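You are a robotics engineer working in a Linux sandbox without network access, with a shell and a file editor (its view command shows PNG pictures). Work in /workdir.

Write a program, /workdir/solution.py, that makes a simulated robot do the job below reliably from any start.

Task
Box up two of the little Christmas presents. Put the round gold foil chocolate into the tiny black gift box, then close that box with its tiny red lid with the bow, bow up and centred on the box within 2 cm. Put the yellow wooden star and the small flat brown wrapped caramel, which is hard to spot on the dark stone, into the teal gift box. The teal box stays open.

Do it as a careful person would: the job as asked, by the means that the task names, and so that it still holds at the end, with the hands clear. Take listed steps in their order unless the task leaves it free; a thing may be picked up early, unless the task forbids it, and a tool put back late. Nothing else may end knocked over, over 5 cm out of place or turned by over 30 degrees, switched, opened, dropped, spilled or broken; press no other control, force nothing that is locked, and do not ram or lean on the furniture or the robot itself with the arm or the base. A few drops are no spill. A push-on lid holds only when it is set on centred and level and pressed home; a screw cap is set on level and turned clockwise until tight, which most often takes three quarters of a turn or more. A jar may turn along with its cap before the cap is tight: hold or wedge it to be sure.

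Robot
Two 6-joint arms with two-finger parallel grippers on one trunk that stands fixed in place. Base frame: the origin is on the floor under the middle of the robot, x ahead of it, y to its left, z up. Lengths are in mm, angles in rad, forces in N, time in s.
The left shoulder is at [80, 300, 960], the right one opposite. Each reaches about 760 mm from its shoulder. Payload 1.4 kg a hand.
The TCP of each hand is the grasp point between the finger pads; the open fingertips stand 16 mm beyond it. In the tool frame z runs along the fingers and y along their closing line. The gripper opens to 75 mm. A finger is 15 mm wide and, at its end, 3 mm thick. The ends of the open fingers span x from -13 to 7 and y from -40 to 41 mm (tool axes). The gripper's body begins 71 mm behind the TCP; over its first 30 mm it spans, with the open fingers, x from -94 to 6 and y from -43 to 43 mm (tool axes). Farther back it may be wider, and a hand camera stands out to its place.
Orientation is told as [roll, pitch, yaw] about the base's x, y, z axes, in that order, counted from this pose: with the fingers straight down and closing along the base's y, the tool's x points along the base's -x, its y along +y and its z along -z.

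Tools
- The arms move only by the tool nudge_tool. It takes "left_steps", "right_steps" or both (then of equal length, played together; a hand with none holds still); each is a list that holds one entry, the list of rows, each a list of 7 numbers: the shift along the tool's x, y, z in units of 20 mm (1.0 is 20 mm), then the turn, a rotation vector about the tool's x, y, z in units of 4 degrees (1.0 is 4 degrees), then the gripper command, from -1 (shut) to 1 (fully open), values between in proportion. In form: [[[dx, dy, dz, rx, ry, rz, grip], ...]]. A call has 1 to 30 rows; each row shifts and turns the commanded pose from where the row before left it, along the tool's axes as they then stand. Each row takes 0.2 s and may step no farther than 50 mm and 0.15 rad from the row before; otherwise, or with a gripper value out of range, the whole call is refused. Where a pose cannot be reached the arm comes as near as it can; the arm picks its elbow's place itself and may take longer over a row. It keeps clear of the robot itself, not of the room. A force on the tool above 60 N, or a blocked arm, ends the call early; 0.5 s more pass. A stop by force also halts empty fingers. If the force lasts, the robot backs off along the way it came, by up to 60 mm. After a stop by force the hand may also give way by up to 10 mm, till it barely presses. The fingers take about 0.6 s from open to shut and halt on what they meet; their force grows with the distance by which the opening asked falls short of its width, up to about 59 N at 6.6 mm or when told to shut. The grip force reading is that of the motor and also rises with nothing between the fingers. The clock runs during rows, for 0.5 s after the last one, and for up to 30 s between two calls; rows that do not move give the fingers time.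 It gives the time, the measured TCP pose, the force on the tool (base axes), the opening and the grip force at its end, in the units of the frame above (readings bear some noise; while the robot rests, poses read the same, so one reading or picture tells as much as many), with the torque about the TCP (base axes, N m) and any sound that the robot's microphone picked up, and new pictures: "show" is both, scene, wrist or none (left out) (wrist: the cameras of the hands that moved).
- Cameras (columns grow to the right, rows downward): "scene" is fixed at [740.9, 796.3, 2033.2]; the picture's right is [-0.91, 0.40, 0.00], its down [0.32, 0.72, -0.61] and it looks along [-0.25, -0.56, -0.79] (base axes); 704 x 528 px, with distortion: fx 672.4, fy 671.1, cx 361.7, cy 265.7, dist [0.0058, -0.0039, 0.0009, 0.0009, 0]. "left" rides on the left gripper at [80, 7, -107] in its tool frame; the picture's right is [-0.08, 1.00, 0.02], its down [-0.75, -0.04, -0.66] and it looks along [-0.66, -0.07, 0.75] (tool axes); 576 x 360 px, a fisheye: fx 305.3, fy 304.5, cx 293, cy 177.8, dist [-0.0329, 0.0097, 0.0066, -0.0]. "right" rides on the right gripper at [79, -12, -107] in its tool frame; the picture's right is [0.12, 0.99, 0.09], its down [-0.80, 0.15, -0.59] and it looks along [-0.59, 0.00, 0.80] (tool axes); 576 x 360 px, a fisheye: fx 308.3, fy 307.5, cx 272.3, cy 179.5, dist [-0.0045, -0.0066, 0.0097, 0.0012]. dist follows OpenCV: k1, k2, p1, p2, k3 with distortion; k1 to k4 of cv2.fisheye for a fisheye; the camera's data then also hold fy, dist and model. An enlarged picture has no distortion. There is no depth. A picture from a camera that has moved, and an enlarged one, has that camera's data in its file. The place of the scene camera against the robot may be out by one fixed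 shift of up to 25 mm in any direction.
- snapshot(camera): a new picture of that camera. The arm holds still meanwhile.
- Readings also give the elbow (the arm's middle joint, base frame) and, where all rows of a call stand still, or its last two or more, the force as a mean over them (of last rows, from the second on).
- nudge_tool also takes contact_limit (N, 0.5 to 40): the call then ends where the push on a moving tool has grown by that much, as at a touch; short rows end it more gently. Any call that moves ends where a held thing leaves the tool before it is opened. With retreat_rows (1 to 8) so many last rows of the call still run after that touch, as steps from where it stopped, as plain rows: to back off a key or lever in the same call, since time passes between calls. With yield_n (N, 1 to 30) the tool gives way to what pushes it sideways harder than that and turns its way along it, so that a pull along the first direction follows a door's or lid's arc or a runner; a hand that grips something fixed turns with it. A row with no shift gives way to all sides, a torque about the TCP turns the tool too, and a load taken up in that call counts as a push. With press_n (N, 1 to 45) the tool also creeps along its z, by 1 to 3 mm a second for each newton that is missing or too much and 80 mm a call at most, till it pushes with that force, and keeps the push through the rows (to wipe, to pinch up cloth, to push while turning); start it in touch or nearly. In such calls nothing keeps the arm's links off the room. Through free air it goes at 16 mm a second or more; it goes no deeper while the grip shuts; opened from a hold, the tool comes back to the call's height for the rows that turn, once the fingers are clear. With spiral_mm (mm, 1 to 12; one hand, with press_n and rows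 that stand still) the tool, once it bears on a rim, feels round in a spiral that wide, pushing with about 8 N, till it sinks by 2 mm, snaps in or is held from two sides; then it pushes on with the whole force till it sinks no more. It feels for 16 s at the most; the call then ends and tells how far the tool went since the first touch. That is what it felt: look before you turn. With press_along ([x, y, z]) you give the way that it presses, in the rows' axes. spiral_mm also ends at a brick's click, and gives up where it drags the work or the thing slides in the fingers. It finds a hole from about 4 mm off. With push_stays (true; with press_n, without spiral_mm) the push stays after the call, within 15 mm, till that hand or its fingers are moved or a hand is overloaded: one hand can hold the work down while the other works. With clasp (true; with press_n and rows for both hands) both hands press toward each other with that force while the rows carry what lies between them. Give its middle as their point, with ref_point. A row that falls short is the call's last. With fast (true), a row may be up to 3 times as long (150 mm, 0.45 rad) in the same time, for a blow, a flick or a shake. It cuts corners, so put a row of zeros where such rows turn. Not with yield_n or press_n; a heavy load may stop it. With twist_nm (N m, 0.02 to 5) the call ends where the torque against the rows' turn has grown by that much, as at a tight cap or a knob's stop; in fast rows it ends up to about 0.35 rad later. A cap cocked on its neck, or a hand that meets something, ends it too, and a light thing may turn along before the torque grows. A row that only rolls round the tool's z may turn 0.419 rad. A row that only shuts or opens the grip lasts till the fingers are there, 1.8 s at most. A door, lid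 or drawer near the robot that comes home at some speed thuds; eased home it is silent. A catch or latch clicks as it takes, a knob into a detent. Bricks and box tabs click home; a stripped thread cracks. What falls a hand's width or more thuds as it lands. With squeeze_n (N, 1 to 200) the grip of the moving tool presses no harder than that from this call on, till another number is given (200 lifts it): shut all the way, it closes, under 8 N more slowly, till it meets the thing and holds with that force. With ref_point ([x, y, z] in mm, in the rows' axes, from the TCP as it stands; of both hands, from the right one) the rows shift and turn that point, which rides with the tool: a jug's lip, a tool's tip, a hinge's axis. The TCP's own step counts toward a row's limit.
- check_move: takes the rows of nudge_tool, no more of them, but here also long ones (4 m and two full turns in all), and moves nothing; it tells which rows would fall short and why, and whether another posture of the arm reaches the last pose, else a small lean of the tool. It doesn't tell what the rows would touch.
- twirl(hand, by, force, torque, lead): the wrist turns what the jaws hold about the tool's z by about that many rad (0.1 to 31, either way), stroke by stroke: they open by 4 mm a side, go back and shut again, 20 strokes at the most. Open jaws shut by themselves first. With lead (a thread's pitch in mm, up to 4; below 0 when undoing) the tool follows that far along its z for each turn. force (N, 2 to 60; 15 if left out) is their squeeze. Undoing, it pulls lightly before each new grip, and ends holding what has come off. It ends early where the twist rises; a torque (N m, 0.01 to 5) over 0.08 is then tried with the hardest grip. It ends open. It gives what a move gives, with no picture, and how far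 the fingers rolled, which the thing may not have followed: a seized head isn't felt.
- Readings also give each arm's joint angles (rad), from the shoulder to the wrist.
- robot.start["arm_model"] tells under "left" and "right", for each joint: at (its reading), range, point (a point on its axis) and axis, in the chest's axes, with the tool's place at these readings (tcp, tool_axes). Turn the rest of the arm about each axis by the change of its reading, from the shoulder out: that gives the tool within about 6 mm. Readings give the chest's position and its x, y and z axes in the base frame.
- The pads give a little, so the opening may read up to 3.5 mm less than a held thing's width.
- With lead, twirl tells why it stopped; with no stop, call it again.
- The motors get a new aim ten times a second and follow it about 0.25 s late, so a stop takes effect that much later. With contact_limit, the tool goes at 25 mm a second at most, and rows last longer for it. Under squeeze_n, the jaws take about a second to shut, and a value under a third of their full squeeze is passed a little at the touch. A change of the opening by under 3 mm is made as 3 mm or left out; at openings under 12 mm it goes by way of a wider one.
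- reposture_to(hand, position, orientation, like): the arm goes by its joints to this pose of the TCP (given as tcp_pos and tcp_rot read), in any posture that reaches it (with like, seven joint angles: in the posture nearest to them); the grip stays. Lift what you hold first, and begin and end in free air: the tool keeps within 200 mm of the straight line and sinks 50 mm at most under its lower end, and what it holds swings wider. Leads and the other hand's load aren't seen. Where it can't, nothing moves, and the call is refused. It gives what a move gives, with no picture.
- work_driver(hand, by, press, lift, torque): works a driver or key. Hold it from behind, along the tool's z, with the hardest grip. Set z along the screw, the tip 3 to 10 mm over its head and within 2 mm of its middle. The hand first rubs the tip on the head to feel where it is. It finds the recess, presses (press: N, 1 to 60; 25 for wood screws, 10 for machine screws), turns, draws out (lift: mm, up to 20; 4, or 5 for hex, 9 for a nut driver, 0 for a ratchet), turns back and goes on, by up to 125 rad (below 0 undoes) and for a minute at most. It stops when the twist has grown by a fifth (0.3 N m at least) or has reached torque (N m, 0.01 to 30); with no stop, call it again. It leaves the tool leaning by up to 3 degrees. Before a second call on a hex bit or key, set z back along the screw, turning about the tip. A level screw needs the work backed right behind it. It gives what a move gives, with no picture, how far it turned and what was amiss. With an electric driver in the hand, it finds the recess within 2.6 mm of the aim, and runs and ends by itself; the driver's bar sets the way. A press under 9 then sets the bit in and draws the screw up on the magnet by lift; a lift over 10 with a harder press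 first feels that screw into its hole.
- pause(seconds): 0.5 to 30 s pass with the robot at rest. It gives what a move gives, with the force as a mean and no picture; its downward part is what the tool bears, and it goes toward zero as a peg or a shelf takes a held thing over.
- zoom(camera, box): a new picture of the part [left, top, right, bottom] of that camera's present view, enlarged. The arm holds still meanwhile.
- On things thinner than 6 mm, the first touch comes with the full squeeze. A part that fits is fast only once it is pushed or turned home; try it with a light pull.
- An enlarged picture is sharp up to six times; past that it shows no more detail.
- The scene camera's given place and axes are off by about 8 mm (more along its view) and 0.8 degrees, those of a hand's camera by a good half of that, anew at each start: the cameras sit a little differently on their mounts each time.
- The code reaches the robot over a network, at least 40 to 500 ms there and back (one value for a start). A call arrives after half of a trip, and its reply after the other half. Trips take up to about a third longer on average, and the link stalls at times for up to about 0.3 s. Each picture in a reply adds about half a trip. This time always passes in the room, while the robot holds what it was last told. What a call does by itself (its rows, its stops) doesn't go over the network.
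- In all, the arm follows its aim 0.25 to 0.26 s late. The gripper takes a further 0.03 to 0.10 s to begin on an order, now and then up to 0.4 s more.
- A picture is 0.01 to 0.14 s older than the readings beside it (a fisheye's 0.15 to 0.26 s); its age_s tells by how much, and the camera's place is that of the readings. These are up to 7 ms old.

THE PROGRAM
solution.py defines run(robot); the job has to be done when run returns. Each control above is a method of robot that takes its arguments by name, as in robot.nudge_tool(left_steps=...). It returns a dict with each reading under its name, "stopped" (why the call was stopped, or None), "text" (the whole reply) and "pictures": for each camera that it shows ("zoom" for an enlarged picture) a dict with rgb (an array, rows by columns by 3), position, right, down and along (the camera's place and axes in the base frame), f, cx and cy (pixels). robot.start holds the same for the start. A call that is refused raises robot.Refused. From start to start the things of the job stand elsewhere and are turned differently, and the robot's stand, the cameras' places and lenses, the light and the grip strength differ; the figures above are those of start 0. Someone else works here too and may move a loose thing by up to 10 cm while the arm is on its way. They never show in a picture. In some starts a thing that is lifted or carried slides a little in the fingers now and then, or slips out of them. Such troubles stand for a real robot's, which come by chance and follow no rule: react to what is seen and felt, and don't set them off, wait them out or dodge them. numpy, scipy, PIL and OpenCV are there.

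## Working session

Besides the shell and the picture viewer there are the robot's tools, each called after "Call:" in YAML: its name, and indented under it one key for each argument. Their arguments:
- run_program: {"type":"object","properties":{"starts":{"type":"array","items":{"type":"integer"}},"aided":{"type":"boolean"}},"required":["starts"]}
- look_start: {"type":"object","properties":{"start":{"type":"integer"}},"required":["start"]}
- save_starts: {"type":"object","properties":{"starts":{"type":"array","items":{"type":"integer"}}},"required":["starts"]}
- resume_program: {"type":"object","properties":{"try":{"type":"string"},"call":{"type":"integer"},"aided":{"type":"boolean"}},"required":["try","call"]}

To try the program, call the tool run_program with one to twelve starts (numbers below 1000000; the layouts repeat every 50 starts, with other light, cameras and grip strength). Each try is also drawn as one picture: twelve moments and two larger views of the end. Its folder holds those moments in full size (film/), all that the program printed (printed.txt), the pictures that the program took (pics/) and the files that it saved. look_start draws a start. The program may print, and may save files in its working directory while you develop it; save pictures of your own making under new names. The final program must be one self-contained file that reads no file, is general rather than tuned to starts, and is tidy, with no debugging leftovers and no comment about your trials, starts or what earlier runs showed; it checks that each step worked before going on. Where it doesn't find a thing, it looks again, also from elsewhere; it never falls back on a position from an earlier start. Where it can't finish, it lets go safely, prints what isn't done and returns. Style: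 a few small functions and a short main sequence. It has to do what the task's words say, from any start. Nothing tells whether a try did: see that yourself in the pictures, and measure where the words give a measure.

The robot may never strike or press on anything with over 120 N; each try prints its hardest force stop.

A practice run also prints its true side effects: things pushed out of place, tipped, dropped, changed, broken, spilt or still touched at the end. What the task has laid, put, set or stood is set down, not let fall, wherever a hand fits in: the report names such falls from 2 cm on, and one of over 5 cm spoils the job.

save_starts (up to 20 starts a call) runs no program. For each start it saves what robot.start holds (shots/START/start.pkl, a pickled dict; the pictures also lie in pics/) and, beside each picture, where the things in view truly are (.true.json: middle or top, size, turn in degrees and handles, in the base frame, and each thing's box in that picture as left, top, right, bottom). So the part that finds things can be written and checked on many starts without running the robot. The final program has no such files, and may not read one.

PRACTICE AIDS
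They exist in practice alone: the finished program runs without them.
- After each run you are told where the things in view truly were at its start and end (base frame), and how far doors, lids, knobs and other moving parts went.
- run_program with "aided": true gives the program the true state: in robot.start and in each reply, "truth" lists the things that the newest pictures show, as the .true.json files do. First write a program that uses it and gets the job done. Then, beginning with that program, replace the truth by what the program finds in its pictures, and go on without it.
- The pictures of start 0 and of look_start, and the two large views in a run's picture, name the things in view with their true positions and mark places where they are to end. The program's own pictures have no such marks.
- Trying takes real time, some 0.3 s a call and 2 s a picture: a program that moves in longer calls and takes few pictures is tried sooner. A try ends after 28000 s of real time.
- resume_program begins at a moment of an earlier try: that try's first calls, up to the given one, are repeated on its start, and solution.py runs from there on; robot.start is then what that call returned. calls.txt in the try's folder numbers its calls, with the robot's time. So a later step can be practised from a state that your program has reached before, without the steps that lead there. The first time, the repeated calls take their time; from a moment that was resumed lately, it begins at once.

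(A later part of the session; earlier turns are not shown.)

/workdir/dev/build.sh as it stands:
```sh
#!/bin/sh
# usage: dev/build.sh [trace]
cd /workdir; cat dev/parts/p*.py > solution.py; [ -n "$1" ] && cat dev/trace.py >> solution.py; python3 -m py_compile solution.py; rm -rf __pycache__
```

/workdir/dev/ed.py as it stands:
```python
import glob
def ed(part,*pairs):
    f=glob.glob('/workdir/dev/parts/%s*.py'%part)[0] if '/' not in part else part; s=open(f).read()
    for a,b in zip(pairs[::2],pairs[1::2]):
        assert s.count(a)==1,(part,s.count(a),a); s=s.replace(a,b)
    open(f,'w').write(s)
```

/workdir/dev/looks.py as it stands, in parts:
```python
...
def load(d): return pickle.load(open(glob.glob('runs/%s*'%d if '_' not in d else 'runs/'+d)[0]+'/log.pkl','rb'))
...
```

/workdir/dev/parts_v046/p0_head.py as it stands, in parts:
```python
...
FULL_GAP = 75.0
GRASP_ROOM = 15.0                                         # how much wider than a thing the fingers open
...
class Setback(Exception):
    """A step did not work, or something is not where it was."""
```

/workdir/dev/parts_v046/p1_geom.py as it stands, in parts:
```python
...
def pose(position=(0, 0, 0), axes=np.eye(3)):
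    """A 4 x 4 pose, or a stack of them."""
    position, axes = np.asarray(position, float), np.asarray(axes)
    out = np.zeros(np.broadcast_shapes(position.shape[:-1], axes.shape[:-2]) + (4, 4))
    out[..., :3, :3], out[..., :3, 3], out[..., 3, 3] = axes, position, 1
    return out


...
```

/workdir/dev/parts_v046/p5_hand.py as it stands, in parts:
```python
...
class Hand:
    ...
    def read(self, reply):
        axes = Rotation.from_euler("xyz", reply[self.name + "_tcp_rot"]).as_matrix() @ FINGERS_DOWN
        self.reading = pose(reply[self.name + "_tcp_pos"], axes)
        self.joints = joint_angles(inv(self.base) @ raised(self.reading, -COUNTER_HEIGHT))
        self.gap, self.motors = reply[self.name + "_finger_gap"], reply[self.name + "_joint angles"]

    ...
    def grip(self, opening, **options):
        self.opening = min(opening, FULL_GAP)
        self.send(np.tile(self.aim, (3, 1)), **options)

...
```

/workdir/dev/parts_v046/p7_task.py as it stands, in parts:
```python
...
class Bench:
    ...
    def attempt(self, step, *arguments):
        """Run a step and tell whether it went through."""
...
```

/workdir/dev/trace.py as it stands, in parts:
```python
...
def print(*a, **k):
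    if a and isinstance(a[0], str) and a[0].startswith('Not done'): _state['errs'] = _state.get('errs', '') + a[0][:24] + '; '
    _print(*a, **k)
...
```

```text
                                                                                                                                                                                                                                                                                                                                                                                                                                                                                                                                                                                                                                                                                                                                                                                                                                                                                                                                                                                                                                                                                                                                                                                                                                                                                                                                                                                                                                                                                                                                                                                                                                                                                                                                                                                                                                                                                                                                                                                                                                                                                                                                                                                                                                                                                                                            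                                                                                                                                                                                                              #74 the black box is not where it was;  real 567 s cpu 73

start 134: the program ran to its end; ended at 370 s after 241 calls; force stops 0; side effects: none; picture: runs/051_start134/film.png
truly, at the start (base frame, mm): foil chocolate middle [590.0, -214.0, 911.0], turned -126.0 degrees; small gift box middle [596.0, 32.0, 916.0], turned 173.0 degrees; lid with a bow middle [527.0, -316.0, 912.0], turned 30.0 degrees; wooden star middle [557.0, 413.0, 911.0], turned -52.0 degrees; gift box middle [559.0, 236.0, 934.0], turned -134.0 degrees; wrapped caramel middle [491.0, 82.0, 912.0], turned 150.0 degrees; front packing tape middle [739.0, -257.0, 988.0], turned -88.0 degrees; mug middle [727.0, 406.0, 952.0], turned -145.0 degrees; box lid middle [644.0, -679.0, 924.0], turned -34.0 degrees
truly, at the end (base frame, mm): foil chocolate middle [602.0, 42.0, 915.0], turned -138.0 degrees; small gift box middle [601.0, 39.0, 916.0], turned 161.0 degrees; lid with a bow middle [602.0, 42.0, 937.0], turned 161.0 degrees; wooden star middle [569.0, 236.0, 915.0], turned -59.0 degrees; gift box middle [559.0, 236.0, 934.0], turned -134.0 degrees; wrapped caramel middle [554.0, 235.0, 932.0], turned 109.0 degrees
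truly, parts that move: top kitchen chest drawer slides from 0 (shut) to 585 (open) mm: 0 at the start, 0 to 0 on the way, 0 at the end; second kitchen chest drawer slides from 0 (shut) to 585 (open) mm: 0 at the start, 0 to 0 on the way, 0 at the end
                                                                                                                                                                                                                                                                                                                                                                                                                                                                                                                                                                                                                                                                                                                                                                                                                                                                                                                                                                                                                                                                                                                                                                                                                                                                                                                                                                                                                                                                                                                                                                                                                                                                                                                                                                                                                                                                                                                                                                                                                                                                                                                                                                                                                                    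                                                                                                                                                                                                                                                                                                                                              real 582 s cpu 92

start 137: the program ran to its end; ended at 414 s after 217 calls; force stops 0; side effects: none; picture: runs/051_start137/film.png
truly, at the start (base frame, mm): foil chocolate middle [580.0, -157.0, 928.0], turned -144.0 degrees; small gift box middle [433.0, -46.0, 933.0], turned -46.0 degrees; lid with a bow middle [434.0, -398.0, 929.0], turned 54.0 degrees; wooden star middle [429.0, 345.0, 927.0], turned 165.0 degrees; gift box middle [630.0, 166.0, 950.0], turned 3.0 degrees; wrapped caramel middle [420.0, 34.0, 929.0], turned 164.0 degrees; front packing tape middle [643.0, -286.0, 1004.0], turned -89.0 degrees; box lid middle [509.0, -669.0, 940.0], turned -95.0 degrees; top kitchen chest drawer middle [651.0, 11.0, 787.0], slid to 0.0 (shut 0.0, open 585.0); mug middle [723.0, 313.0, 969.0], turned -78.0 degrees; marker pen middle [699.0, -87.0, 928.0], turned -99.0 degrees
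truly, at the end (base frame, mm): foil chocolate middle [433.0, -44.0, 932.0], turned -155.0 degrees; small gift box middle [434.0, -45.0, 933.0], turned -46.0 degrees; lid with a bow middle [434.0, -45.0, 954.0], turned 134.0 degrees; wooden star middle [620.0, 167.0, 931.0], turned 69.0 degrees; gift box middle [630.0, 166.0, 950.0], turned 3.0 degrees; wrapped caramel middle [640.0, 162.0, 949.0], turned -122.0 degrees; box lid middle [509.0, -669.0, 940.0], turned -95.0 degrees; front packing tape middle [643.0, -286.0, 1004.0], turned -89.0 degrees
truly, parts that move: top kitchen chest drawer slides from 0 (shut) to 585 (open) mm: 0 at the start, 0 to 0 on the way, 0 at the end; second kitchen chest drawer slides from 0 (shut) to 585 (open) mm: 0 at the start, 0 to 0 on the way, 0 at the end
                                                                                                                                                                                                                                                                                                                                                                                                                                                                                                                                                                                                                                                                                                                                                                                                                                                                                                                                                                                                                                                                                                                                                                                                                                                                                                                                                                                                                                                                                                                                                                                                                                                  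                                                                                                                                                                                                                                                                                                                                                                                                                                                                                                                                                                                                                                                                                                                                                                                                                                                                                                                                real 522 s cpu 59

start 138: the program ran to its end; ended at 413 s after 268 calls; force stops 0; side effects: none; picture: runs/051_start138/film.png
truly, at the start (base frame, mm): foil chocolate middle [457.0, -135.0, 913.0], turned 172.0 degrees; small gift box middle [393.0, -241.0, 918.0], turned -113.0 degrees; lid with a bow middle [515.0, -433.0, 914.0], turned 60.0 degrees; wooden star middle [407.0, 323.0, 912.0], turned 176.0 degrees; gift box middle [417.0, 143.0, 935.0], turned -6.0 degrees; wrapped caramel middle [519.0, -25.0, 914.0], turned 82.0 degrees; box lid middle [411.0, -752.0, 925.0], turned -136.0 degrees; mug middle [645.0, 212.0, 953.0], turned -161.0 degrees; front packing tape middle [597.0, -376.0, 989.0], turned -92.0 degrees
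truly, at the end (base frame, mm): foil chocolate middle [397.0, -245.0, 917.0], turned 138.0 degrees; small gift box middle [395.0, -242.0, 918.0], turned -114.0 degrees; lid with a bow middle [396.0, -243.0, 939.0], turned 66.0 degrees; wooden star middle [416.0, 139.0, 916.0], turned 120.0 degrees; gift box middle [417.0, 142.0, 935.0], turned -5.0 degrees; wrapped caramel middle [420.0, 138.0, 934.0], turned 66.0 degrees; box lid middle [411.0, -752.0, 925.0], turned -136.0 degrees; front packing tape middle [597.0, -376.0, 989.0], turned -92.0 degrees
truly, parts that move: top kitchen chest drawer slides from 0 (shut) to 585 (open) mm: 0 at the start, 0 to 0 on the way, 0 at the end; second kitchen chest drawer slides from 0 (shut) to 585 (open) mm: 0 at the start, 0 to 0 on the way, 0 at the end
                                                                                                                                                                                                                                                                                                                                                                                                                                                                                                                                                                                                                                                                                                                                                                                                                                                                                                                                                                                                                                                                                                                                                                                                                                                                                                                                                                                                                                                                                                                                                                                                                                                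                                                                                                                                                                                                                                                                                                                                                                                                                                                                                                                                                                                                                                                                                                                                                                                                                                                                               #69 the chocolate is creeping out of the fingers;  real 639 s cpu 97

start 114: the program ran to its end; ended at 733 s after 488 calls; force stops 0; side effects: none; picture: runs/051_start114/film.png
truly, at the start (base frame, mm): foil chocolate middle [579.0, -162.0, 910.0], turned 95.0 degrees; small gift box middle [571.0, -349.0, 915.0], turned 177.0 degrees; lid with a bow middle [710.0, -285.0, 911.0], turned -79.0 degrees; wooden star middle [558.0, 305.0, 909.0], turned 95.0 degrees; gift box middle [612.0, 148.0, 932.0], turned -32.0 degrees; wrapped caramel middle [527.0, 6.0, 911.0], turned -14.0 degrees; front packing tape middle [767.0, -348.0, 986.0], turned -90.0 degrees; mug middle [792.0, 329.0, 950.0], turned -69.0 degrees; marker pen middle [825.0, -150.0, 910.0], turned -100.0 degrees
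truly, at the end (base frame, mm): foil chocolate middle [571.0, -350.0, 914.0], turned -17.0 degrees; small gift box middle [571.0, -350.0, 915.0], turned 178.0 degrees; lid with a bow middle [570.0, -349.0, 936.0], turned 178.0 degrees; wooden star middle [610.0, 143.0, 913.0], turned 24.0 degrees; gift box middle [613.0, 147.0, 932.0], turned -33.0 degrees; wrapped caramel middle [615.0, 145.0, 931.0], turned -64.0 degrees
truly, parts that move: top kitchen chest drawer slides from 0 (shut) to 585 (open) mm: 0 at the start, 0 to 0 on the way, 0 at the end; second kitchen chest drawer slides from 0 (shut) to 585 (open) mm: 0 at the start, 0 to 0 on the way, 0 at the end
                                                                                                                                                                                                                                                                                                                                                                                                                                                                                                                                                                                                                                                                                                                                                                                                                                                                                                                                                                                                                                                                                                                                                                                                                                                                                                                                                                                                                                                                                                                                                                                                                                                                                                                                                                                     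                                                                                                                                                                                                                                                                                                                                                                                                                                                                                                                                                                                                   #114 the fingers do not feel the lid; #221 the star is not where it was; #292 the star has left the fingers; #324 the star has left the fingers; #389 the caramel is not where it was;  real 1012 s cpu 160

start 85: the program ran to its end; ended at 416 s after 235 calls; force stops 0; side effects: none; picture: runs/051_start85/film.png
truly, at the start (base frame, mm): foil chocolate middle [498.0, -12.0, 914.0], turned -22.0 degrees; small gift box middle [522.0, -204.0, 919.0], turned 48.0 degrees; lid with a bow middle [683.0, -327.0, 915.0], turned 169.0 degrees; wooden star middle [538.0, 307.0, 913.0], turned -115.0 degrees; gift box middle [708.0, 144.0, 936.0], turned -150.0 degrees; wrapped caramel middle [609.0, 39.0, 915.0], turned 81.0 degrees; front packing tape middle [751.0, -309.0, 990.0], turned -88.0 degrees; box lid middle [602.0, -639.0, 926.0], turned -122.0 degrees; mug middle [804.0, 281.0, 954.0], turned -142.0 degrees; marker pen middle [803.0, -109.0, 914.0], turned -98.0 degrees
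truly, at the end (base frame, mm): foil chocolate middle [522.0, -206.0, 918.0], turned -103.0 degrees; small gift box middle [523.0, -204.0, 919.0], turned 48.0 degrees; lid with a bow middle [523.0, -204.0, 940.0], turned -132.0 degrees; wooden star middle [711.0, 144.0, 917.0], turned -69.0 degrees; gift box middle [707.0, 142.0, 936.0], turned -150.0 degrees; wrapped caramel middle [710.0, 145.0, 935.0], turned 92.0 degrees
truly, parts that move: top kitchen chest drawer slides from 0 (shut) to 585 (open) mm: 0 at the start, 0 to 0 on the way, 0 at the end; second kitchen chest drawer slides from 0 (shut) to 585 (open) mm: 0 at the start, 0 to 0 on the way, 0 at the end
                                                                                                                                                                                                                                                                                                                                                                                                                                                                                                                                                                                                                                                                                                                                                                                                                                                                                                                                                                                                                                                                                                                                                                                                                                                                                                                                                                                                                                                                                                                                                                                                                                                                                                                                                                                   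                                                                                                                                                                                                                                                                                                                                                                                                                                                                                                                                                                                                                                                                                                                                                                                               real 608 s cpu 70

start 172: the program ran to its end; ended at 430 s after 272 calls; force stops 0; side effects: none; picture: runs/051_start172/film.png
truly, at the start (base frame, mm): foil chocolate middle [562.0, -88.0, 911.0], turned -82.0 degrees; small gift box middle [506.0, -119.0, 915.0], turned 87.0 degrees; lid with a bow middle [590.0, -250.0, 912.0], turned 21.0 degrees; wooden star middle [696.0, 254.0, 910.0], turned -8.0 degrees; gift box middle [759.0, 118.0, 933.0], turned 90.0 degrees; wrapped caramel middle [603.0, 59.0, 911.0], turned 120.0 degrees; box lid middle [553.0, -626.0, 923.0], turned -61.0 degrees; front packing tape middle [748.0, -252.0, 987.0], turned -97.0 degrees
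truly, at the end (base frame, mm): foil chocolate middle [506.0, -118.0, 915.0], turned -104.0 degrees; small gift box middle [506.0, -119.0, 915.0], turned 87.0 degrees; lid with a bow middle [507.0, -117.0, 939.0], turned 85.0 degrees; wooden star middle [756.0, 123.0, 914.0], turned -3.0 degrees; gift box middle [759.0, 118.0, 933.0], turned 90.0 degrees; wrapped caramel middle [758.0, 116.0, 931.0], turned 87.0 degrees; box lid middle [553.0, -626.0, 923.0], turned -61.0 degrees
truly, parts that move: top kitchen chest drawer slides from 0 (shut) to 585 (open) mm: 0 at the start, 0 to 0 on the way, 0 at the end; second kitchen chest drawer slides from 0 (shut) to 585 (open) mm: 0 at the start, 0 to 0 on the way, 0 at the end
                                                                                                                                                                                                                                                                                                                                                                                                                                                                                                                                                                                                                                                                                                                                                                                                                                                                                                                                                                                                                                                                                                                                                                                                                                                                                                                                                                                                                                                                                                                                                                                                                                                                                                                           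                                                                                                                                                                                                                                                                                                                                                                                                                                                                                                                                                                                                                                                                                                                                                                                                                                                       real 624 s cpu 72

start 164: the program ran to its end; ended at 839 s after 423 calls; force stops 0; side effects: ring box lid on the floor; ring box lid was dropped, not set down; picture: runs/051_start164/film.png
truly, at the start (base frame, mm): foil chocolate middle [579.0, -162.0, 910.0], turned 95.0 degrees; small gift box middle [571.0, -349.0, 915.0], turned 177.0 degrees; lid with a bow middle [710.0, -285.0, 911.0], turned -79.0 degrees; wooden star middle [558.0, 305.0, 909.0], turned 95.0 degrees; gift box middle [612.0, 148.0, 932.0], turned -32.0 degrees; wrapped caramel middle [527.0, 6.0, 911.0], turned -14.0 degrees; front packing tape middle [767.0, -348.0, 986.0], turned -90.0 degrees; mug middle [792.0, 329.0, 950.0], turned -69.0 degrees; marker pen middle [825.0, -150.0, 910.0], turned -100.0 degrees
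truly, at the end (base frame, mm): foil chocolate middle [572.0, -348.0, 914.0], turned 4.0 degrees; small gift box middle [570.0, -349.0, 915.0], turned 177.0 degrees; lid with a bow middle [163.0, -196.0, 1.0], turned 83.0 degrees; wooden star middle [632.0, 80.0, 913.0], turned 140.0 degrees; gift box middle [636.0, 84.0, 932.0], turned -32.0 degrees; wrapped caramel middle [645.0, 88.0, 931.0], turned -59.0 degrees
truly, parts that move: top kitchen chest drawer slides from 0 (shut) to 585 (open) mm: 0 at the start, 0 to 0 on the way, 0 at the end; second kitchen chest drawer slides from 0 (shut) to 585 (open) mm: 0 at the start, 0 to 0 on the way, 0 at the end
                                                                                                                                                                                                                                                                                                                                                                                                                                                                                                                                                                                                                                                                                                                                                                                                                                                                                                                                                                                                                                                                                                                                                                                                                                                                                                                                                                                                                                                                                                                                                                                                                                                                                                                                                                                            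                                                                                                                                                                                                                                                                                                                                                                                                                                                                                          Not done: the lid is not;  #112 the fingers do not feel the lid; #145 the lid is nowhere to be seen; #173 the lid is nowhere to be seen; #201 the lid is nowhere to be seen; #229 the lid is nowhere to be seen; #257 the lid is nowhere to be seen; #285 the lid is nowhere to be seen;  real 1196 s cpu 134

start 180: the program ran to its end; ended at 365 s after 254 calls; force stops 0; side effects: none; picture: runs/051_start180/film.png
truly, at the start (base frame, mm): foil chocolate middle [705.0, -12.0, 914.0], turned -68.0 degrees; small gift box middle [642.0, -321.0, 918.0], turned -41.0 degrees; lid with a bow middle [525.0, -286.0, 915.0], turned -116.0 degrees; wooden star middle [546.0, 302.0, 913.0], turned 16.0 degrees; gift box middle [719.0, 89.0, 936.0], turned -28.0 degrees; wrapped caramel middle [564.0, 142.0, 914.0], turned -82.0 degrees; front packing tape middle [777.0, -356.0, 990.0], turned -90.0 degrees; mug middle [807.0, 292.0, 954.0], turned -131.0 degrees
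truly, at the end (base frame, mm): foil chocolate middle [644.0, -321.0, 918.0], turned -62.0 degrees; small gift box middle [642.0, -321.0, 918.0], turned -41.0 degrees; lid with a bow middle [642.0, -320.0, 942.0], turned 140.0 degrees; wooden star middle [711.0, 95.0, 917.0], turned 13.0 degrees; gift box middle [719.0, 89.0, 936.0], turned -28.0 degrees; wrapped caramel middle [713.0, 82.0, 934.0], turned -102.0 degrees
truly, parts that move: top kitchen chest drawer slides from 0 (shut) to 585 (open) mm: 0 at the start, 0 to 0 on the way, 0 at the end; second kitchen chest drawer slides from 0 (shut) to 585 (open) mm: 0 at the start, 0 to 0 on the way, 0 at the end
                                                                                                                                                                                                                                                                                                                                                                                                                                                                                                                                                                                                                                                                                                                                                                                                                                                                                                                                                                                                                                                                                                                                                                                                                                                                                                                                                                                                                                                                                                                                                                                                                                                                                                                                                                                       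                                                                                                                                                                                                                                                                                                                                                                                                                                                                                                                                                                                                                                                                                                                                                                                           real 548 s cpu 77

start 158: the program ran to its end; ended at 460 s after 289 calls; force stops 0; side effects: none; picture: runs/051_start158/film.png
truly, at the start (base frame, mm): foil chocolate middle [501.0, -145.0, 916.0], turned -64.0 degrees; small gift box middle [496.0, -301.0, 921.0], turned 163.0 degrees; lid with a bow middle [485.0, 329.0, 917.0], turned -137.0 degrees; wooden star middle [423.0, -242.0, 915.0], turned 37.0 degrees; gift box middle [494.0, 214.0, 938.0], turned -21.0 degrees; wrapped caramel middle [427.0, 77.0, 917.0], turned 1.0 degrees; front packing tape middle [624.0, -326.0, 992.0], turned -89.0 degrees; marker pen middle [677.0, -127.0, 916.0], turned -99.0 degrees; mug middle [600.0, 328.0, 956.0], turned -165.0 degrees; top kitchen chest drawer middle [629.0, -29.0, 775.0], slid to 0.0 (shut 0.0, open 585.0); box lid middle [470.0, -646.0, 928.0], turned -135.0 degrees; marker cap middle [729.0, -136.0, 915.0], turned -99.0 degrees
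truly, at the end (base frame, mm): foil chocolate middle [497.0, -301.0, 920.0], turned -9.0 degrees; small gift box middle [496.0, -301.0, 921.0], turned 163.0 degrees; lid with a bow middle [495.0, -302.0, 944.0], turned 161.0 degrees; wooden star middle [488.0, 227.0, 919.0], turned -27.0 degrees; gift box middle [494.0, 214.0, 938.0], turned -21.0 degrees; wrapped caramel middle [496.0, 215.0, 937.0], turned -139.0 degrees; box lid middle [470.0, -646.0, 928.0], turned -135.0 degrees; front packing tape middle [624.0, -326.0, 992.0], turned -89.0 degrees
truly, parts that move: top kitchen chest drawer slides from 0 (shut) to 585 (open) mm: 0 at the start, 0 to 0 on the way, 0 at the end; second kitchen chest drawer slides from 0 (shut) to 585 (open) mm: 0 at the start, 0 to 0 on the way, 0 at the end
                                                                                                                                                                                                                                                                                                                                                                                                                                                                                                                                                                                                                                                                                                                                                                                                                                                                                                                                                                                                                                                                                                                                                                                                                                                                                                                                                                                                                                                                                                                                                                                                                                              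                                                                                                                                                                                                                                                                                                                                                                                                                                                                                                                                                                                                                                                                                                                                                                                                                                                                                                                                   real 705 s cpu 123
```

```bash
cd /workdir; for r in 164 114; do grep -n -B1 -A22 "pick . right lid" runs/051_start$r/printed.txt | head -26 | cut -c1-170; echo; done
```

```text
47-    plan_move (left right) . . lid black box . -> (right [0.3 7.2 19.2 y94 t46] 58 [565.0 -110.0 0.0 y174 t0])
48:#99 pick . right lid [0.3 7.2 19.2 y94 t46] 58
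49-      look26 [707.6 -297.5 82.1 y-165 t52] reg 63 [-0.  -0.9 -0.7]
50-    confirm lid () wrist 0.64
51-      look27 [709.7 -295.7 55.2 y-166 t49] reg 66 [ 0.3 -0.5  0. ]
52-      look28 [708.6 -293.9 49.0 y-166 t49] reg 61 [-0.2  0.3  0.1]
53-    confirm lid () wrist 0.62
54-#106 touch_down . right [707.3 -295.1 19.2 y-167 t46]
55-      look29 [706.7 -293.9 19.7 y-166 t46] reg 48 [-0.   0.7 -0. ]
56-    grip 0.0 -> gap 47.5 force 1.4 [711.0 -293.2 20.0 y-166 t47]
57-SETBACK #112 the fingers do not feel the lid
58-Setback: the fingers do not feel the lid
59-#112 recover .
60-    grip 57.4 -> gap 57.3 force 0.0 [707.8 -295.2 20.0 y-166 t46]
61-#117 take_stock .
62-    search teal box (([640.7 74.9 0.0 y58 t0] 0.691) ([628.7 55.7 0.0 y58 t0] 0.27))
63-    search star (([565.0 297.3 0.0 y41 t0] 0.861) ([801.5 -302.9 0.0 y-5 t0] 0.264))
64-    search lid (([803.8 -278.2 0.0 y172 t0] 0.104) ([788.9 -277.8 0.0 y-0 t0] 0.0906))
65-    search black box (([574.5 -359.0 0.0 y-1 t0] 0.792) ([574.6 -359.0 0.0 y-0 t0] 0.791))
66-    search chocolate (([797.4 -281.2 0.0 y-3 t0] 0.433) ([700.8 107.2 0.0 y8 t0] 0.387))
67-    search caramel (([534.7 -1.7 0.0 y59 t0] 0.606) ([655.0 411.6 0.0 y172 t0] 0.505))
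68-  stock teal box[640.8 74.8 0.0 y58 t0] star[565.0 297.3 0.0 y41 t0] black box[574.5 -359.0 0.0 y-1 t0] chocolate*[576.2 -359.5 0.0 y-93 t0] caramel[534.7 -1.7 0.0 y59
69-#127 look_around . lid
70-      look30 [560.1 382.6 120.0 y-170 t36] reg 61 [0.8 0.7 1. ]

45-    plan_move (left right) . . lid black box . -> (right [0.7 7.2 20.5 y97 t46] 58 [560.0 -85.0 0.0 y-180 t0])
46:#98 pick . right lid [0.7 7.2 20.5 y97 t46] 58
47-      look24 [699.3 -279.3 80.9 y-162 t51] reg 55 [-0.6 -4.1 -1.1]
48-    confirm lid () wrist 0.67
49-      look25 [704.8 -272.1 68.8 y-161 t51] reg 62 [ 0.2 -0.5  0.2]
50-      look26 [701.6 -271.2 41.8 y-161 t49] reg 65 [-0.1  0.3 -0.3]
51-    confirm lid () wrist 0.61
52-#105 touch_down . right [701.3 -272.4 20.5 y-162 t46]
53-      look27 [702.8 -271.1 22.3 y-162 t47] reg 53 [0.6 0.9 0.4]
54-    grip 0.0 -> gap 47.9 force 4.6 [703.4 -270.9 21.4 y-162 t47]
55-SETBACK #114 the fingers do not feel the lid
56-Setback: the fingers do not feel the lid
57-#114 recover .
58-    grip 58.6 -> gap 58.3 force 0.0 [703.5 -270.9 22.2 y-162 t47]
59-#119 take_stock .
60-    search teal box (([611.0 161.7 0.0 y58 t0] 0.796) ([599.7 142.2 0.0 y60 t0] 0.373))
61-    search star (([559.4 319.9 0.0 y41 t0] 0.83) ([785.1 -329.2 0.0 y47 t0] 0.27))
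62-    search lid (([708.9 -270.9 0.0 y99 t0] 0.661) ([708.7 -264.2 0.0 y46 t0] 0.259))
63-    search black box (([569.2 -336.5 0.0 y-2 t0] 0.745) ([569.4 -336.4 0.0 y178 t0] 0.742))
64-    search chocolate (([777.0 -331.6 0.0 y12 t0] 0.416) ([772.7 -324.7 0.0 y17 t0] 0.382))
65-    search caramel (([525.5 15.6 0.0 y57 t0] 0.575) ([668.1 145.5 0.0 y53 t0] 0.447))
66-  stock teal box[611.0 161.7 0.0 y58 t0] star[559.4 319.9 0.0 y41 t0] lid[708.9 -270.9 0.0 y99 t0] black box[569.3 -336.3 0.0 y-2 t0] chocolate*[570.8 -336.0 0.0 y-92 
67-    plan_move (left right) . . lid black box . -> (right [0.3 7.2 19.2 y94 t46] 58 [565.0 -235.0 0.0 y36 t0])
68:#130 pick . right lid [0.3 7.2 19.2 y94 t46] 58
69-      look28 [701.3 -272.1 86.3 y-167 t52] reg 52 [-0.3 -0.6 -0. ]
70-    confirm lid () wrist 0.69
```

```bash
cd /workdir; cat > solution.py <<'EOF'
def run(robot):
    print(robot.start['right_finger_gap'],robot.start['right_grip_force'])
    robot.zoom(camera='right',box=[170,70,390,290])
    for i in range(2):
        r=robot.pause(seconds=3); print(r['right_finger_gap'],r['right_grip_force'])
EOF
sed -n 108,114p runs/051_start164/calls.txt; python3 - <<'EOF'
import pickle,numpy as np,glob,itertools,re
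for p in sorted(glob.glob('runs/051_*')+glob.glob('runs/046_*')):
    L=pickle.load(open(p+'/log.pkl','rb')); T=open(p+'/printed.txt').read()
    picks=re.findall(r'#\d+ pick \. \w+ lid \[.*? (t\d+)\] (\d+).*?grip 0.0 -> gap ([\d.]+) force ([\d.]+)',T,re.S)
    s=''
    for k,g in itertools.groupby(L['looks'],lambda l:l['load']):
        g=list(g)
        if k=='lid': s+=' %s'%[x for x,_ in itertools.groupby([l['gap'] for l in g])]
    print(p[14:],' | '.join(' '.join(x) for x in picks),s)
EOF
```

```text
108 194.6 s nudge_tool
109 195.8 s nudge_tool
110 196.2 s zoom
111 199.5 s nudge_tool
112 202.8 s nudge_tool
113 205.3 s nudge_tool
114 207.8 s nudge_tool
101 t46 44 37.8 10.0 | t41 58 51.5 8.6  [36.3, 36.0, 36.3, 36.0] [48.0]
109 t35 58 51.1 4.3  [51.8]
111 t52 58 50.0 5.4  [49.1]
113 t54 44 35.8 3.1  [35.8]
118 t20 44 37.4 3.5 | t41 58 51.5 4.0  [37.4] [49.6]
121 t20 44 37.1 14.0 | t41 58 48.6 8.0  [33.6] [47.4]
124 t20 58 51.7 1.3  [51.7]
125 t20 44 55.9 0.8  [39.1]
126 t35 44 39.2 1.6 | t54 58 51.4 1.0  [39.2] [51.4]
130 t54 44 36.7 8.4  [35.6]
114 t46 58 47.9 4.6 | t46 58 52.2 7.9 | t28 44 34.6 8.5  [46.1] [29.2]
127 t41 58 51.8 1.9  [51.8]
129 t35 58 48.6 6.5  [47.4]
132 t20 44 41.4 2.3  [37.4]
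134 t54 58 51.5 0.8  [51.5, 47.2]
137 t20 58 49.5 7.9  [47.9]
138 t41 58 52.4 7.9  [46.0]
158 t41 58 50.9 9.7 | t20 44 37.6 2.0  [49.4] [37.6]
164 t46 58 47.5 1.4 
172 t28 58 48.3 1.4  [48.3]
180 t46 44 36.6 12.1  [33.0, 33.1]
85 t41 44 35.0 2.5  [35.0, 33.0]
```

Call:
resume_program:
  try: "051_start164"
  call: 112

```text
start 164: the program ran to its end; ended at 211 s after 3 calls; force stops 0; side effects: ring box lid is still touched; picture: runs/052_start164/film.png
truly, at the start (base frame, mm): foil chocolate middle [579.0, -162.0, 910.0], turned 95.0 degrees; small gift box middle [571.0, -349.0, 915.0], turned 177.0 degrees; lid with a bow middle [710.0, -285.0, 911.0], turned -79.0 degrees; wooden star middle [558.0, 305.0, 909.0], turned 95.0 degrees; gift box middle [612.0, 148.0, 932.0], turned -32.0 degrees; wrapped caramel middle [527.0, 6.0, 911.0], turned -14.0 degrees; front packing tape middle [767.0, -348.0, 986.0], turned -90.0 degrees; mug middle [792.0, 329.0, 950.0], turned -69.0 degrees; marker pen middle [825.0, -150.0, 910.0], turned -100.0 degrees
truly, at the end (base frame, mm): foil chocolate middle [572.0, -348.0, 914.0], turned 4.0 degrees; small gift box middle [570.0, -349.0, 915.0], turned 177.0 degrees; lid with a bow middle [709.0, -284.0, 911.0], turned -79.0 degrees; wooden star middle [558.0, 305.0, 909.0], turned 95.0 degrees; gift box middle [636.0, 84.0, 932.0], turned -32.0 degrees; wrapped caramel middle [527.0, 6.0, 911.0], turned -14.0 degrees; front packing tape middle [767.0, -348.0, 986.0], turned -90.0 degrees; marker pen middle [825.0, -150.0, 910.0], turned -100.0 degrees; marker cap middle [876.0, -160.0, 909.0], turned -100.0 degrees; bottom packing tape middle [918.0, -348.0, 901.0], turned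 -90.0 degrees; brown parcel end middle [918.0, -320.0, 986.0], turned -90.0 degrees; top packing tape middle [918.0, -348.0, 1071.0], turned -90.0 degrees; top kitchen chest drawer middle [778.0, -51.0, 769.0], slid to 0.0 (shut 0.0, open 585.0); teaspoon middle [921.0, 48.0, 907.0], turned -109.0 degrees; second kitchen chest drawer middle [778.0, -51.0, 625.0], slid to 0.0 (shut 0.0, open 585.0); milk jug middle [1134.0, -190.0, 951.0], turned -102.0 degrees
truly, parts that move: top kitchen chest drawer slides from 0 (shut) to 585 (open) mm: 0 at the start, 0 to 0 on the way, 0 at the end; second kitchen chest drawer slides from 0 (shut) to 585 (open) mm: 0 at the start, 0 to 0 on the way, 0 at the end
42.4 2.5
42.4 2.5
42.4 2.9
```

```bash
cd /workdir; python3 - <<'EOF'
import cv2,glob,numpy as np,pickle
L=pickle.load(open('runs/051_start164/log.pkl','rb'))
a=[cv2.imdecode(L['looks'][29]['jpg'],1)[...,::-1],cv2.imread(sorted(glob.glob('runs/052_start164/pics/*.png'))[-1])]
cv2.imwrite('view/a.png',np.hstack([cv2.resize(np.uint8(255*(x/255)**.6),(500,500)) for x in a]))
EOF
```

```text
(no output)
```

View /workdir/view/a.png

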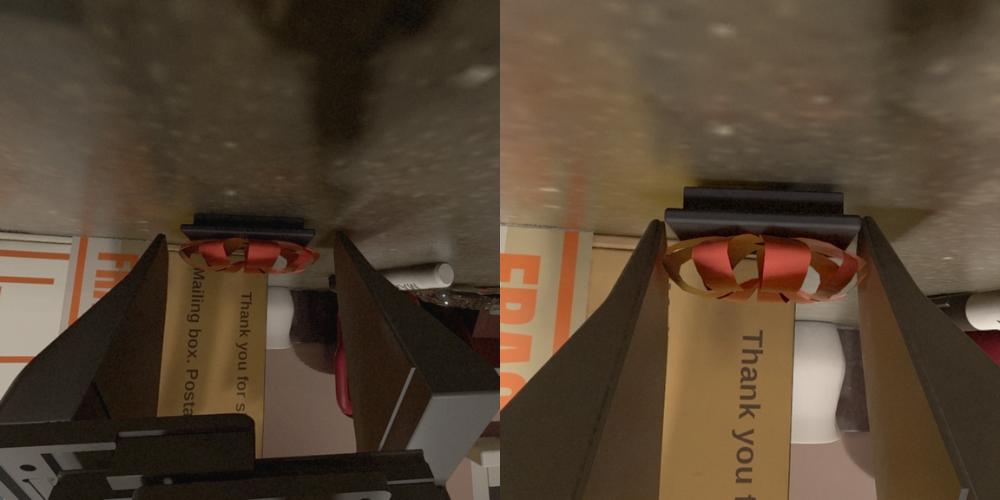

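```bash
cd /workdir; cat > /tmp/exp3.py <<'EOF'
def run(robot):
    def g(o,n=3,**k):
        r=robot.nudge_tool(right_steps=[[[0]*6+[2*o/75-1]]*n],**k)
        out.append('%.1f/%.1f%s'%(r['right_finger_gap'],r['right_grip_force'],'!' if r['stopped'] else '')); return r['right_finger_gap']
    for sq,hold in PLAN:
        out=[]; g(OPEN); out=[]; x=g(0,squeeze_n=sq)
        if hold=='late': x=g(0,11)
        for i in range(3): g(x if hold else 0,11)
        print(sq,hold,*out)
EOF
(echo "OPEN=73; PLAN=[(1,0)]*6+[(1,'now')]*6+[(1,'late')]*4+[(1.6,0)]*4"; cat /tmp/exp3.py) > solution.py
```

```text
(no output)
```

Call:
resume_program:
  try: "051_start164"
  call: 112

```text
start 164: the program ran to its end; ended at 495 s after 104 calls; force stops 0; side effects: ring box lid is still touched; picture: runs/053_start164/film.png
truly, at the start (base frame, mm): foil chocolate middle [579.0, -162.0, 910.0], turned 95.0 degrees; small gift box middle [571.0, -349.0, 915.0], turned 177.0 degrees; lid with a bow middle [710.0, -285.0, 911.0], turned -79.0 degrees; wooden star middle [558.0, 305.0, 909.0], turned 95.0 degrees; gift box middle [612.0, 148.0, 932.0], turned -32.0 degrees; wrapped caramel middle [527.0, 6.0, 911.0], turned -14.0 degrees; front packing tape middle [767.0, -348.0, 986.0], turned -90.0 degrees; mug middle [792.0, 329.0, 950.0], turned -69.0 degrees; marker pen middle [825.0, -150.0, 910.0], turned -100.0 degrees
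truly, at the end (base frame, mm): small gift box middle [570.0, -349.0, 915.0], turned 177.0 degrees; lid with a bow middle [717.0, -293.0, 911.0], turned -79.0 degrees; wooden star middle [558.0, 305.0, 909.0], turned 95.0 degrees; gift box middle [636.0, 84.0, 932.0], turned -32.0 degrees; wrapped caramel middle [527.0, 6.0, 911.0], turned -14.0 degrees; front packing tape middle [767.0, -348.0, 986.0], turned -90.0 degrees; marker pen middle [825.0, -150.0, 910.0], turned -100.0 degrees; bottom packing tape middle [918.0, -348.0, 901.0], turned -90.0 degrees; marker cap middle [876.0, -160.0, 909.0], turned -100.0 degrees; brown parcel end middle [918.0, -320.0, 986.0], turned -90.0 degrees; top packing tape middle [918.0, -348.0, 1071.0], turned -90.0 degrees; top kitchen chest drawer middle [778.0, -51.0, 769.0], slid to 0.0 (shut 0.0, open 585.0); teaspoon middle [921.0, 48.0, 907.0], turned -109.0 degrees; second kitchen chest drawer middle [778.0, -51.0, 625.0], slid to 0.0 (shut 0.0, open 585.0); big parcel middle [918.0, -648.0, 986.0], turned -90.0 degrees; milk jug middle [1134.0, -190.0, 951.0], turned -102.0 degrees
truly, parts that move: top kitchen chest drawer slides from 0 (shut) to 585 (open) mm: 0 at the start, 0 to 0 on the way, 0 at the end; second kitchen chest drawer slides from 0 (shut) to 585 (open) mm: 0 at the start, 0 to 0 on the way, 0 at the end
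1 0 48.1/6.2 47.0/1.5 47.0/1.3 47.0/0.9
1 0 50.4/0.7 50.4/0.2 50.4/0.5 50.4/0.6
1 0 46.8/8.5 45.6/2.0 45.6/1.5 45.6/1.8
1 0 50.2/18.0 46.6/1.2 46.6/1.0 46.6/1.7
1 0 50.2/0.6 47.9/0.9 47.9/1.1 47.9/1.3
1 0 46.6/1.7 46.4/1.4 46.4/1.1 46.4/1.7
1 now 50.8/6.6 49.8/1.0 49.8/0.9 49.8/0.1
1 now 50.4/1.0 49.6/1.3 49.6/0.8 49.6/0.9
1 now 49.8/9.1 50.8/0.9 50.8/0.6 50.8/0.2
1 now 47.5/5.3 47.9/0.4 47.9/0.2 47.9/0.7
1 now 48.1/0.6 47.2/0.8 47.2/0.6 47.2/0.8
1 now 48.3/0.3 48.5/1.1 48.5/0.8 48.5/0.6
1 late 49.4/8.5 46.8/0.7 46.8/0.6 46.8/1.0 46.8/1.4
1 late 48.1/0.9 43.3/1.6 43.3/1.3 43.3/1.5 43.3/1.2
1 late 45.1/3.9 44.7/1.0 44.7/1.0 44.7/1.1 44.7/1.9
1 late 50.0/1.2 46.2/0.5 46.2/1.1 46.2/1.0 46.2/1.0
1.6 0 45.8/6.1 44.7/1.5 44.7/0.9 44.7/1.6
1.6 0 45.1/5.2 44.3/1.8 44.3/1.9 44.3/1.3
1.6 0 46.8/6.9 44.7/1.3 44.7/1.0 44.7/1.1
1.6 0 48.1/1.8 44.1/1.6 44.1/1.1 44.1/1.9
```

```bash
cd /workdir; python3 - <<'EOF'
import sys; sys.path.insert(0,'dev')
from ed import ed
ed('p2',"# how much narrower it gets under that squeeze","# how much narrower it can get under that squeeze","squeeze=1.6, give=5, slack=20)","squeeze=1.2, give=14, slack=13)")
ed('p5',"        self.opening, self.load, self.hold, self.held_gap = FULL_GAP, None, pose(), 0.0\n",
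        "        self.opening = FULL_GAP\n        self.load, self.hold, self.width = None, pose(), 0.0    # what it carries, where, and how wide unsqueezed\n",
"""    def glance(self):""","""    def let_go(self, room):
        self.grip(max(self.gap, self.width) + room)

    def glance(self):""")
ed('p7',"""        hand.held_gap = hand.gap
        if abs(hand.gap + thing.give - width) > 9:
""","""        first_gap = hand.gap
        if not -9 - thing.give < first_gap - width < 9:
""","if hand.gap < hand.held_gap - 0.15 and","if hand.gap < first_gap - 0.15 and",
"        hand.opening = min(width + GRASP_ROOM, FULL_GAP)\n","        hand.opening, hand.width = min(width + GRASP_ROOM, FULL_GAP), width\n",
"""            hand.load = None
            raise Setback(f"the {thing.name} has left""","""            hand.load, hand.width = None, hand.width * (hand.gap > 8)
            raise Setback(f"the {thing.name} has left""",
"if hand.gap < hand.held_gap - 20:","if hand.gap < hand.width - thing.give - 20:",
"hand.hold, hand.held_gap = inv","hand.hold, hand.width = inv",
"hand.grip(hand.gap + room)","hand.let_go(room)",
"seating, inv(hand.hold)[None], np.array([hand.gap]))","seating, inv(hand.hold)[None], np.array([hand.width]))",
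"places, inv(hand.hold)[None], np.array([hand.gap]))","places, inv(hand.hold)[None], np.array([hand.width]))",
"self.attempt(hand.grip, hand.gap + GRASP_ROOM)","self.attempt(hand.let_go, GRASP_ROOM)",
"""        hand.load, hand.hold = thing, pose((0, (inv(grasp) - hold)[1, 3], 0)) @ hold
""","""        hand.load, hand.width = thing, max(width, first_gap)
        hand.hold = pose((0, (inv(grasp) - hold)[1, 3], 0)) @ hold
""")
EOF
python3 dev/stars.py 051; grep -B12 -A3 "SETBACK #292\|SETBACK #324" runs/051_start114/printed.txt | cut -c1-140;  grep -B12 -A3 "SETBACK #196" runs/051_start127/printed.txt | cut -c1-140
```

```text
51:137 F lean29 r31 z10 top corner x  -3.7  -3.8 z  4.2  4.1 gap 43.6 
51:114 F lean28 r30 z12 top corner x  -3.7  -3.6 z  6.1  5.6 gap 43.6 LOST
51:158 F lean29 r30 z12 top corner x  -3.4  -3.1 z  5.5  6.0 gap 43.7 
51:85  F lean35 r31 z12 top corner x  -2.9  -3.4 z  5.7  5.6 gap 43.9 
51:129 F lean28 r31 z12 top corner x  -2.4  -2.6 z  5.5  5.2 gap 43.5 
51:164 F lean35 r32 z12 top corner x  -2.4  -2.6 z  5.2  5.4 gap 43.9 
51:114 F lean28 r31 z12 top corner x  -2.3  -2.5 z  5.8  5.7 gap 43.9 LOST
51:127 F lean28 r31 z13 top corner x  -2.2  -2.7 z  6.3  5.6 gap 43.3 
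51:172 F lean35 r31 z13 top corner x  -2.2  -2.3 z  6.4  6.4 gap 43.7 
51:180 F lean20 r31 z12 top corner x  -1.8  -1.9 z  5.4  5.4 gap 43.7 
#274 pick . left star [-8.0 -24.6 20.2 y72 t28] 44
      look58 [555.1 245.2 84.5 y119 t33] reg 28 [-1.3  0.6  0.9]
    confirm star () wrist 0.82
      look59 [556.9 242.9 55.0 y120 t31] reg 26 [ 1.2  0.5 -0.8]
      look60 [557.0 242.6 47.0 y120 t30] reg 21 [-0.1 -0.1 -0.2]
    confirm star () wrist 0.84
#281 touch_down . left [555.3 242.7 20.2 y121 t28]
      look61 [555.4 242.7 20.0 y122 t28] reg NONE
    grip 0.0 -> gap 43.9 force 28.4 [555.4 243.2 19.1 y122 t28]
      look62 [554.7 241.6 55.6 y120 t30] reg 24 [-1.4 -0.4  1.1]
#289 seat . left teal box
    best_seat . left teal box -> [0.6 -1.9 17.1 y30 t14]
SETBACK #292 the star has left the fingers
Setback: the star has left the fingers
#292 recover .
#295 take_stock .
--
#306 pick . left star [20.9 15.3 19.0 y-144 t28] 44
      look64 [543.0 273.7 82.8 y-100 t29] reg 67 [ 2.1 -1.6  0.4]
    confirm star () wrist 0.81
      look65 [544.1 272.5 54.9 y-102 t28] reg 44 [-1.4 -1.2  0.6]
      look66 [543.6 273.5 39.6 y-103 t28] reg 36 [ 1.4 -0.6 -0.6]
    confirm star () wrist 0.82
#313 touch_down . left [542.0 274.8 19.0 y-104 t28]
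      look67 [542.0 273.7 19.5 y-104 t28] reg 23 [-0.9 -0.4 -0.4]
    grip 0.0 -> gap 43.6 force 27.7 [540.0 274.8 19.0 y-105 t28]
      look68 [543.0 274.0 50.5 y-103 t28] reg NONE
#321 seat . left teal box
    best_seat . left teal box -> [-1.5 4.8 16.0 y-106 t14]
SETBACK #324 the star has left the fingers
Setback: the star has left the fingers
#324 recover .
#327 take_stock .
#175 pick . left caramel [-6.7 1.0 20.1 y-172 t42] 26
      look43 [546.8 109.8 84.5 y-108 t45] reg 37 [ 1.   0.3 -0.8]
    confirm caramel 0.469 wrist 0.16
      look44 [546.5 108.2 61.0 y-111 t44] reg 32 [ 0.9 -0.3  1.1]
      look45 [545.2 107.2 45.5 y-112 t43] reg 28 [-0.6  0.3 -0.6]
    confirm caramel 0.432 wrist 0.18
#184 touch_down . left [545.0 108.4 20.1 y-114 t42]
      look46 [544.4 106.4 21.3 y-114 t42] reg 26 [-1.1 -1.   0.7]
    grip 0.0 -> gap 26.3 force 15.9 [545.9 106.9 20.7 y-114 t43]
      look47 [544.2 106.5 47.8 y-112 t43] reg 42 [-1.  -0.  -0.8]
#193 seat . left teal box
    best_seat . left teal box -> [2.1 -0.8 37.7 y-46 t14]
SETBACK #196 the caramel has left the fingers
Setback: the caramel has left the fingers
#196 recover .
#199 take_stock .
```

```bash
cd /workdir; dev/build.sh t
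```

```text
(no output)
```

Call:
run_program:
  starts: [164,150,151,152,153,155,156,159,162,165,168,169]

```text
start 164: the program ran to its end; ended at 554 s after 310 calls; force stops 0; side effects: none; picture: runs/054_start164/film.png
truly, at the start (base frame, mm): foil chocolate middle [579.0, -162.0, 910.0], turned 95.0 degrees; small gift box middle [571.0, -349.0, 915.0], turned 177.0 degrees; lid with a bow middle [710.0, -285.0, 911.0], turned -79.0 degrees; wooden star middle [558.0, 305.0, 909.0], turned 95.0 degrees; gift box middle [612.0, 148.0, 932.0], turned -32.0 degrees; wrapped caramel middle [527.0, 6.0, 911.0], turned -14.0 degrees; front packing tape middle [767.0, -348.0, 986.0], turned -90.0 degrees; mug middle [792.0, 329.0, 950.0], turned -69.0 degrees; marker pen middle [825.0, -150.0, 910.0], turned -100.0 degrees
truly, at the end (base frame, mm): foil chocolate middle [571.0, -348.0, 914.0], turned 94.0 degrees; small gift box middle [569.0, -347.0, 915.0], turned 175.0 degrees; lid with a bow middle [569.0, -347.0, 938.0], turned -5.0 degrees; wooden star middle [610.0, 148.0, 913.0], turned 66.0 degrees; gift box middle [612.0, 148.0, 932.0], turned -32.0 degrees; wrapped caramel middle [611.0, 148.0, 931.0], turned -58.0 degrees
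truly, parts that move: top kitchen chest drawer slides from 0 (shut) to 585 (open) mm: 0 at the start, 0 to 0 on the way, 0 at the end; second kitchen chest drawer slides from 0 (shut) to 585 (open) mm: 0 at the start, 0 to 0 on the way, 0 at the end
                                                                                                                                                                                                                                                                                                                                                                                                                                                                                                                                                                                                                                                                                                                                                                                                                                                                                                                                                                                                                                                                                                                                                                                                                                                                                                                                                                                                                                                                                                                                                                                                                                                                                                                                                                                                                                                                                                                                                                                                                                                                                                                                                                                                                                    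                                                                                                                                                                                                                                                                                                                                             real 854 s cpu 102

start 150: the program ran to its end; ended at 689 s after 438 calls; force stops 0; side effects: none; picture: runs/054_start150/film.png
truly, at the start (base frame, mm): foil chocolate middle [480.0, -80.0, 916.0], turned 161.0 degrees; small gift box middle [488.0, -278.0, 920.0], turned 175.0 degrees; lid with a bow middle [508.0, 446.0, 917.0], turned -14.0 degrees; wooden star middle [508.0, -342.0, 915.0], turned -27.0 degrees; gift box middle [621.0, 153.0, 938.0], turned 111.0 degrees; wrapped caramel middle [443.0, 124.0, 916.0], turned 32.0 degrees; box lid middle [421.0, -604.0, 928.0], turned -131.0 degrees; front packing tape middle [620.0, -271.0, 992.0], turned -95.0 degrees
truly, at the end (base frame, mm): foil chocolate middle [485.0, -278.0, 920.0], turned 169.0 degrees; small gift box middle [486.0, -279.0, 920.0], turned 172.0 degrees; lid with a bow middle [490.0, -279.0, 942.0], turned 172.0 degrees; wooden star middle [614.0, 159.0, 919.0], turned -175.0 degrees; gift box middle [621.0, 153.0, 938.0], turned 111.0 degrees; wrapped caramel middle [621.0, 149.0, 936.0], turned 83.0 degrees; box lid middle [421.0, -604.0, 928.0], turned -131.0 degrees
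truly, parts that move: top kitchen chest drawer slides from 0 (shut) to 585 (open) mm: 0 at the start, 0 to 0 on the way, 0 at the end; second kitchen chest drawer slides from 0 (shut) to 585 (open) mm: 0 at the start, 0 to 0 on the way, 0 at the end
                                                                                                                                                                                                                                                                                                                                                                                                                                                                                                                                                                                                                                                                                                                                                                                                                                                                                                                                                                                                                                                                                                                                                                                                                                                                                                                                                                                                                                                                                                                                                                                                                                                                                                                                                                                                                                                                                                                                                                                                                                                                                                                                                                                                                                    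                                                                                                                                                                                            #208 the star has left the fingers; #228 the star is not where it was; #259 the star has left the fingers; #331 the star has left the fingers;  real 1066 s cpu 158

start 151: the program ran to its end; ended at 491 s after 243 calls; force stops 0; side effects: none; picture: runs/054_start151/film.png
truly, at the start (base frame, mm): foil chocolate middle [714.0, -298.0, 925.0], turned -177.0 degrees; small gift box middle [603.0, -65.0, 930.0], turned 114.0 degrees; lid with a bow middle [659.0, -400.0, 926.0], turned -34.0 degrees; wooden star middle [569.0, 319.0, 924.0], turned 111.0 degrees; gift box middle [696.0, 118.0, 947.0], turned 14.0 degrees; wrapped caramel middle [525.0, 126.0, 926.0], turned -39.0 degrees; front packing tape middle [793.0, -362.0, 1001.0], turned -84.0 degrees; marker pen middle [831.0, -159.0, 925.0], turned -94.0 degrees; mug middle [738.0, 307.0, 965.0], turned -148.0 degrees
truly, at the end (base frame, mm): foil chocolate middle [604.0, -66.0, 929.0], turned -155.0 degrees; small gift box middle [603.0, -65.0, 930.0], turned 114.0 degrees; lid with a bow middle [604.0, -65.0, 953.0], turned 111.0 degrees; gift box middle [697.0, 118.0, 947.0], turned 14.0 degrees; wrapped caramel middle [704.0, 112.0, 946.0], turned -92.0 degrees
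truly, parts that move: top kitchen chest drawer slides from 0 (shut) to 585 (open) mm: 0 at the start, 0 to 0 on the way, 0 at the end; second kitchen chest drawer slides from 0 (shut) to 585 (open) mm: 0 at the start, 0 to 0 on the way, 0 at the end
                                                                                                                                                                                                                                                                                                                                                                                                                                                                                                                                                                                                                                                                                                                                                                                                                                                                                                                                                                                                                                                                                                                                                                                                                                                                                                                                                                                                                                                                                                                                                                                                                                                                                                                                                                                                                                                                                                                                                                                                                                                                                                                                                                                                                                    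                                                                                                                                                                                                                                                                                                                                              real 774 s cpu 94

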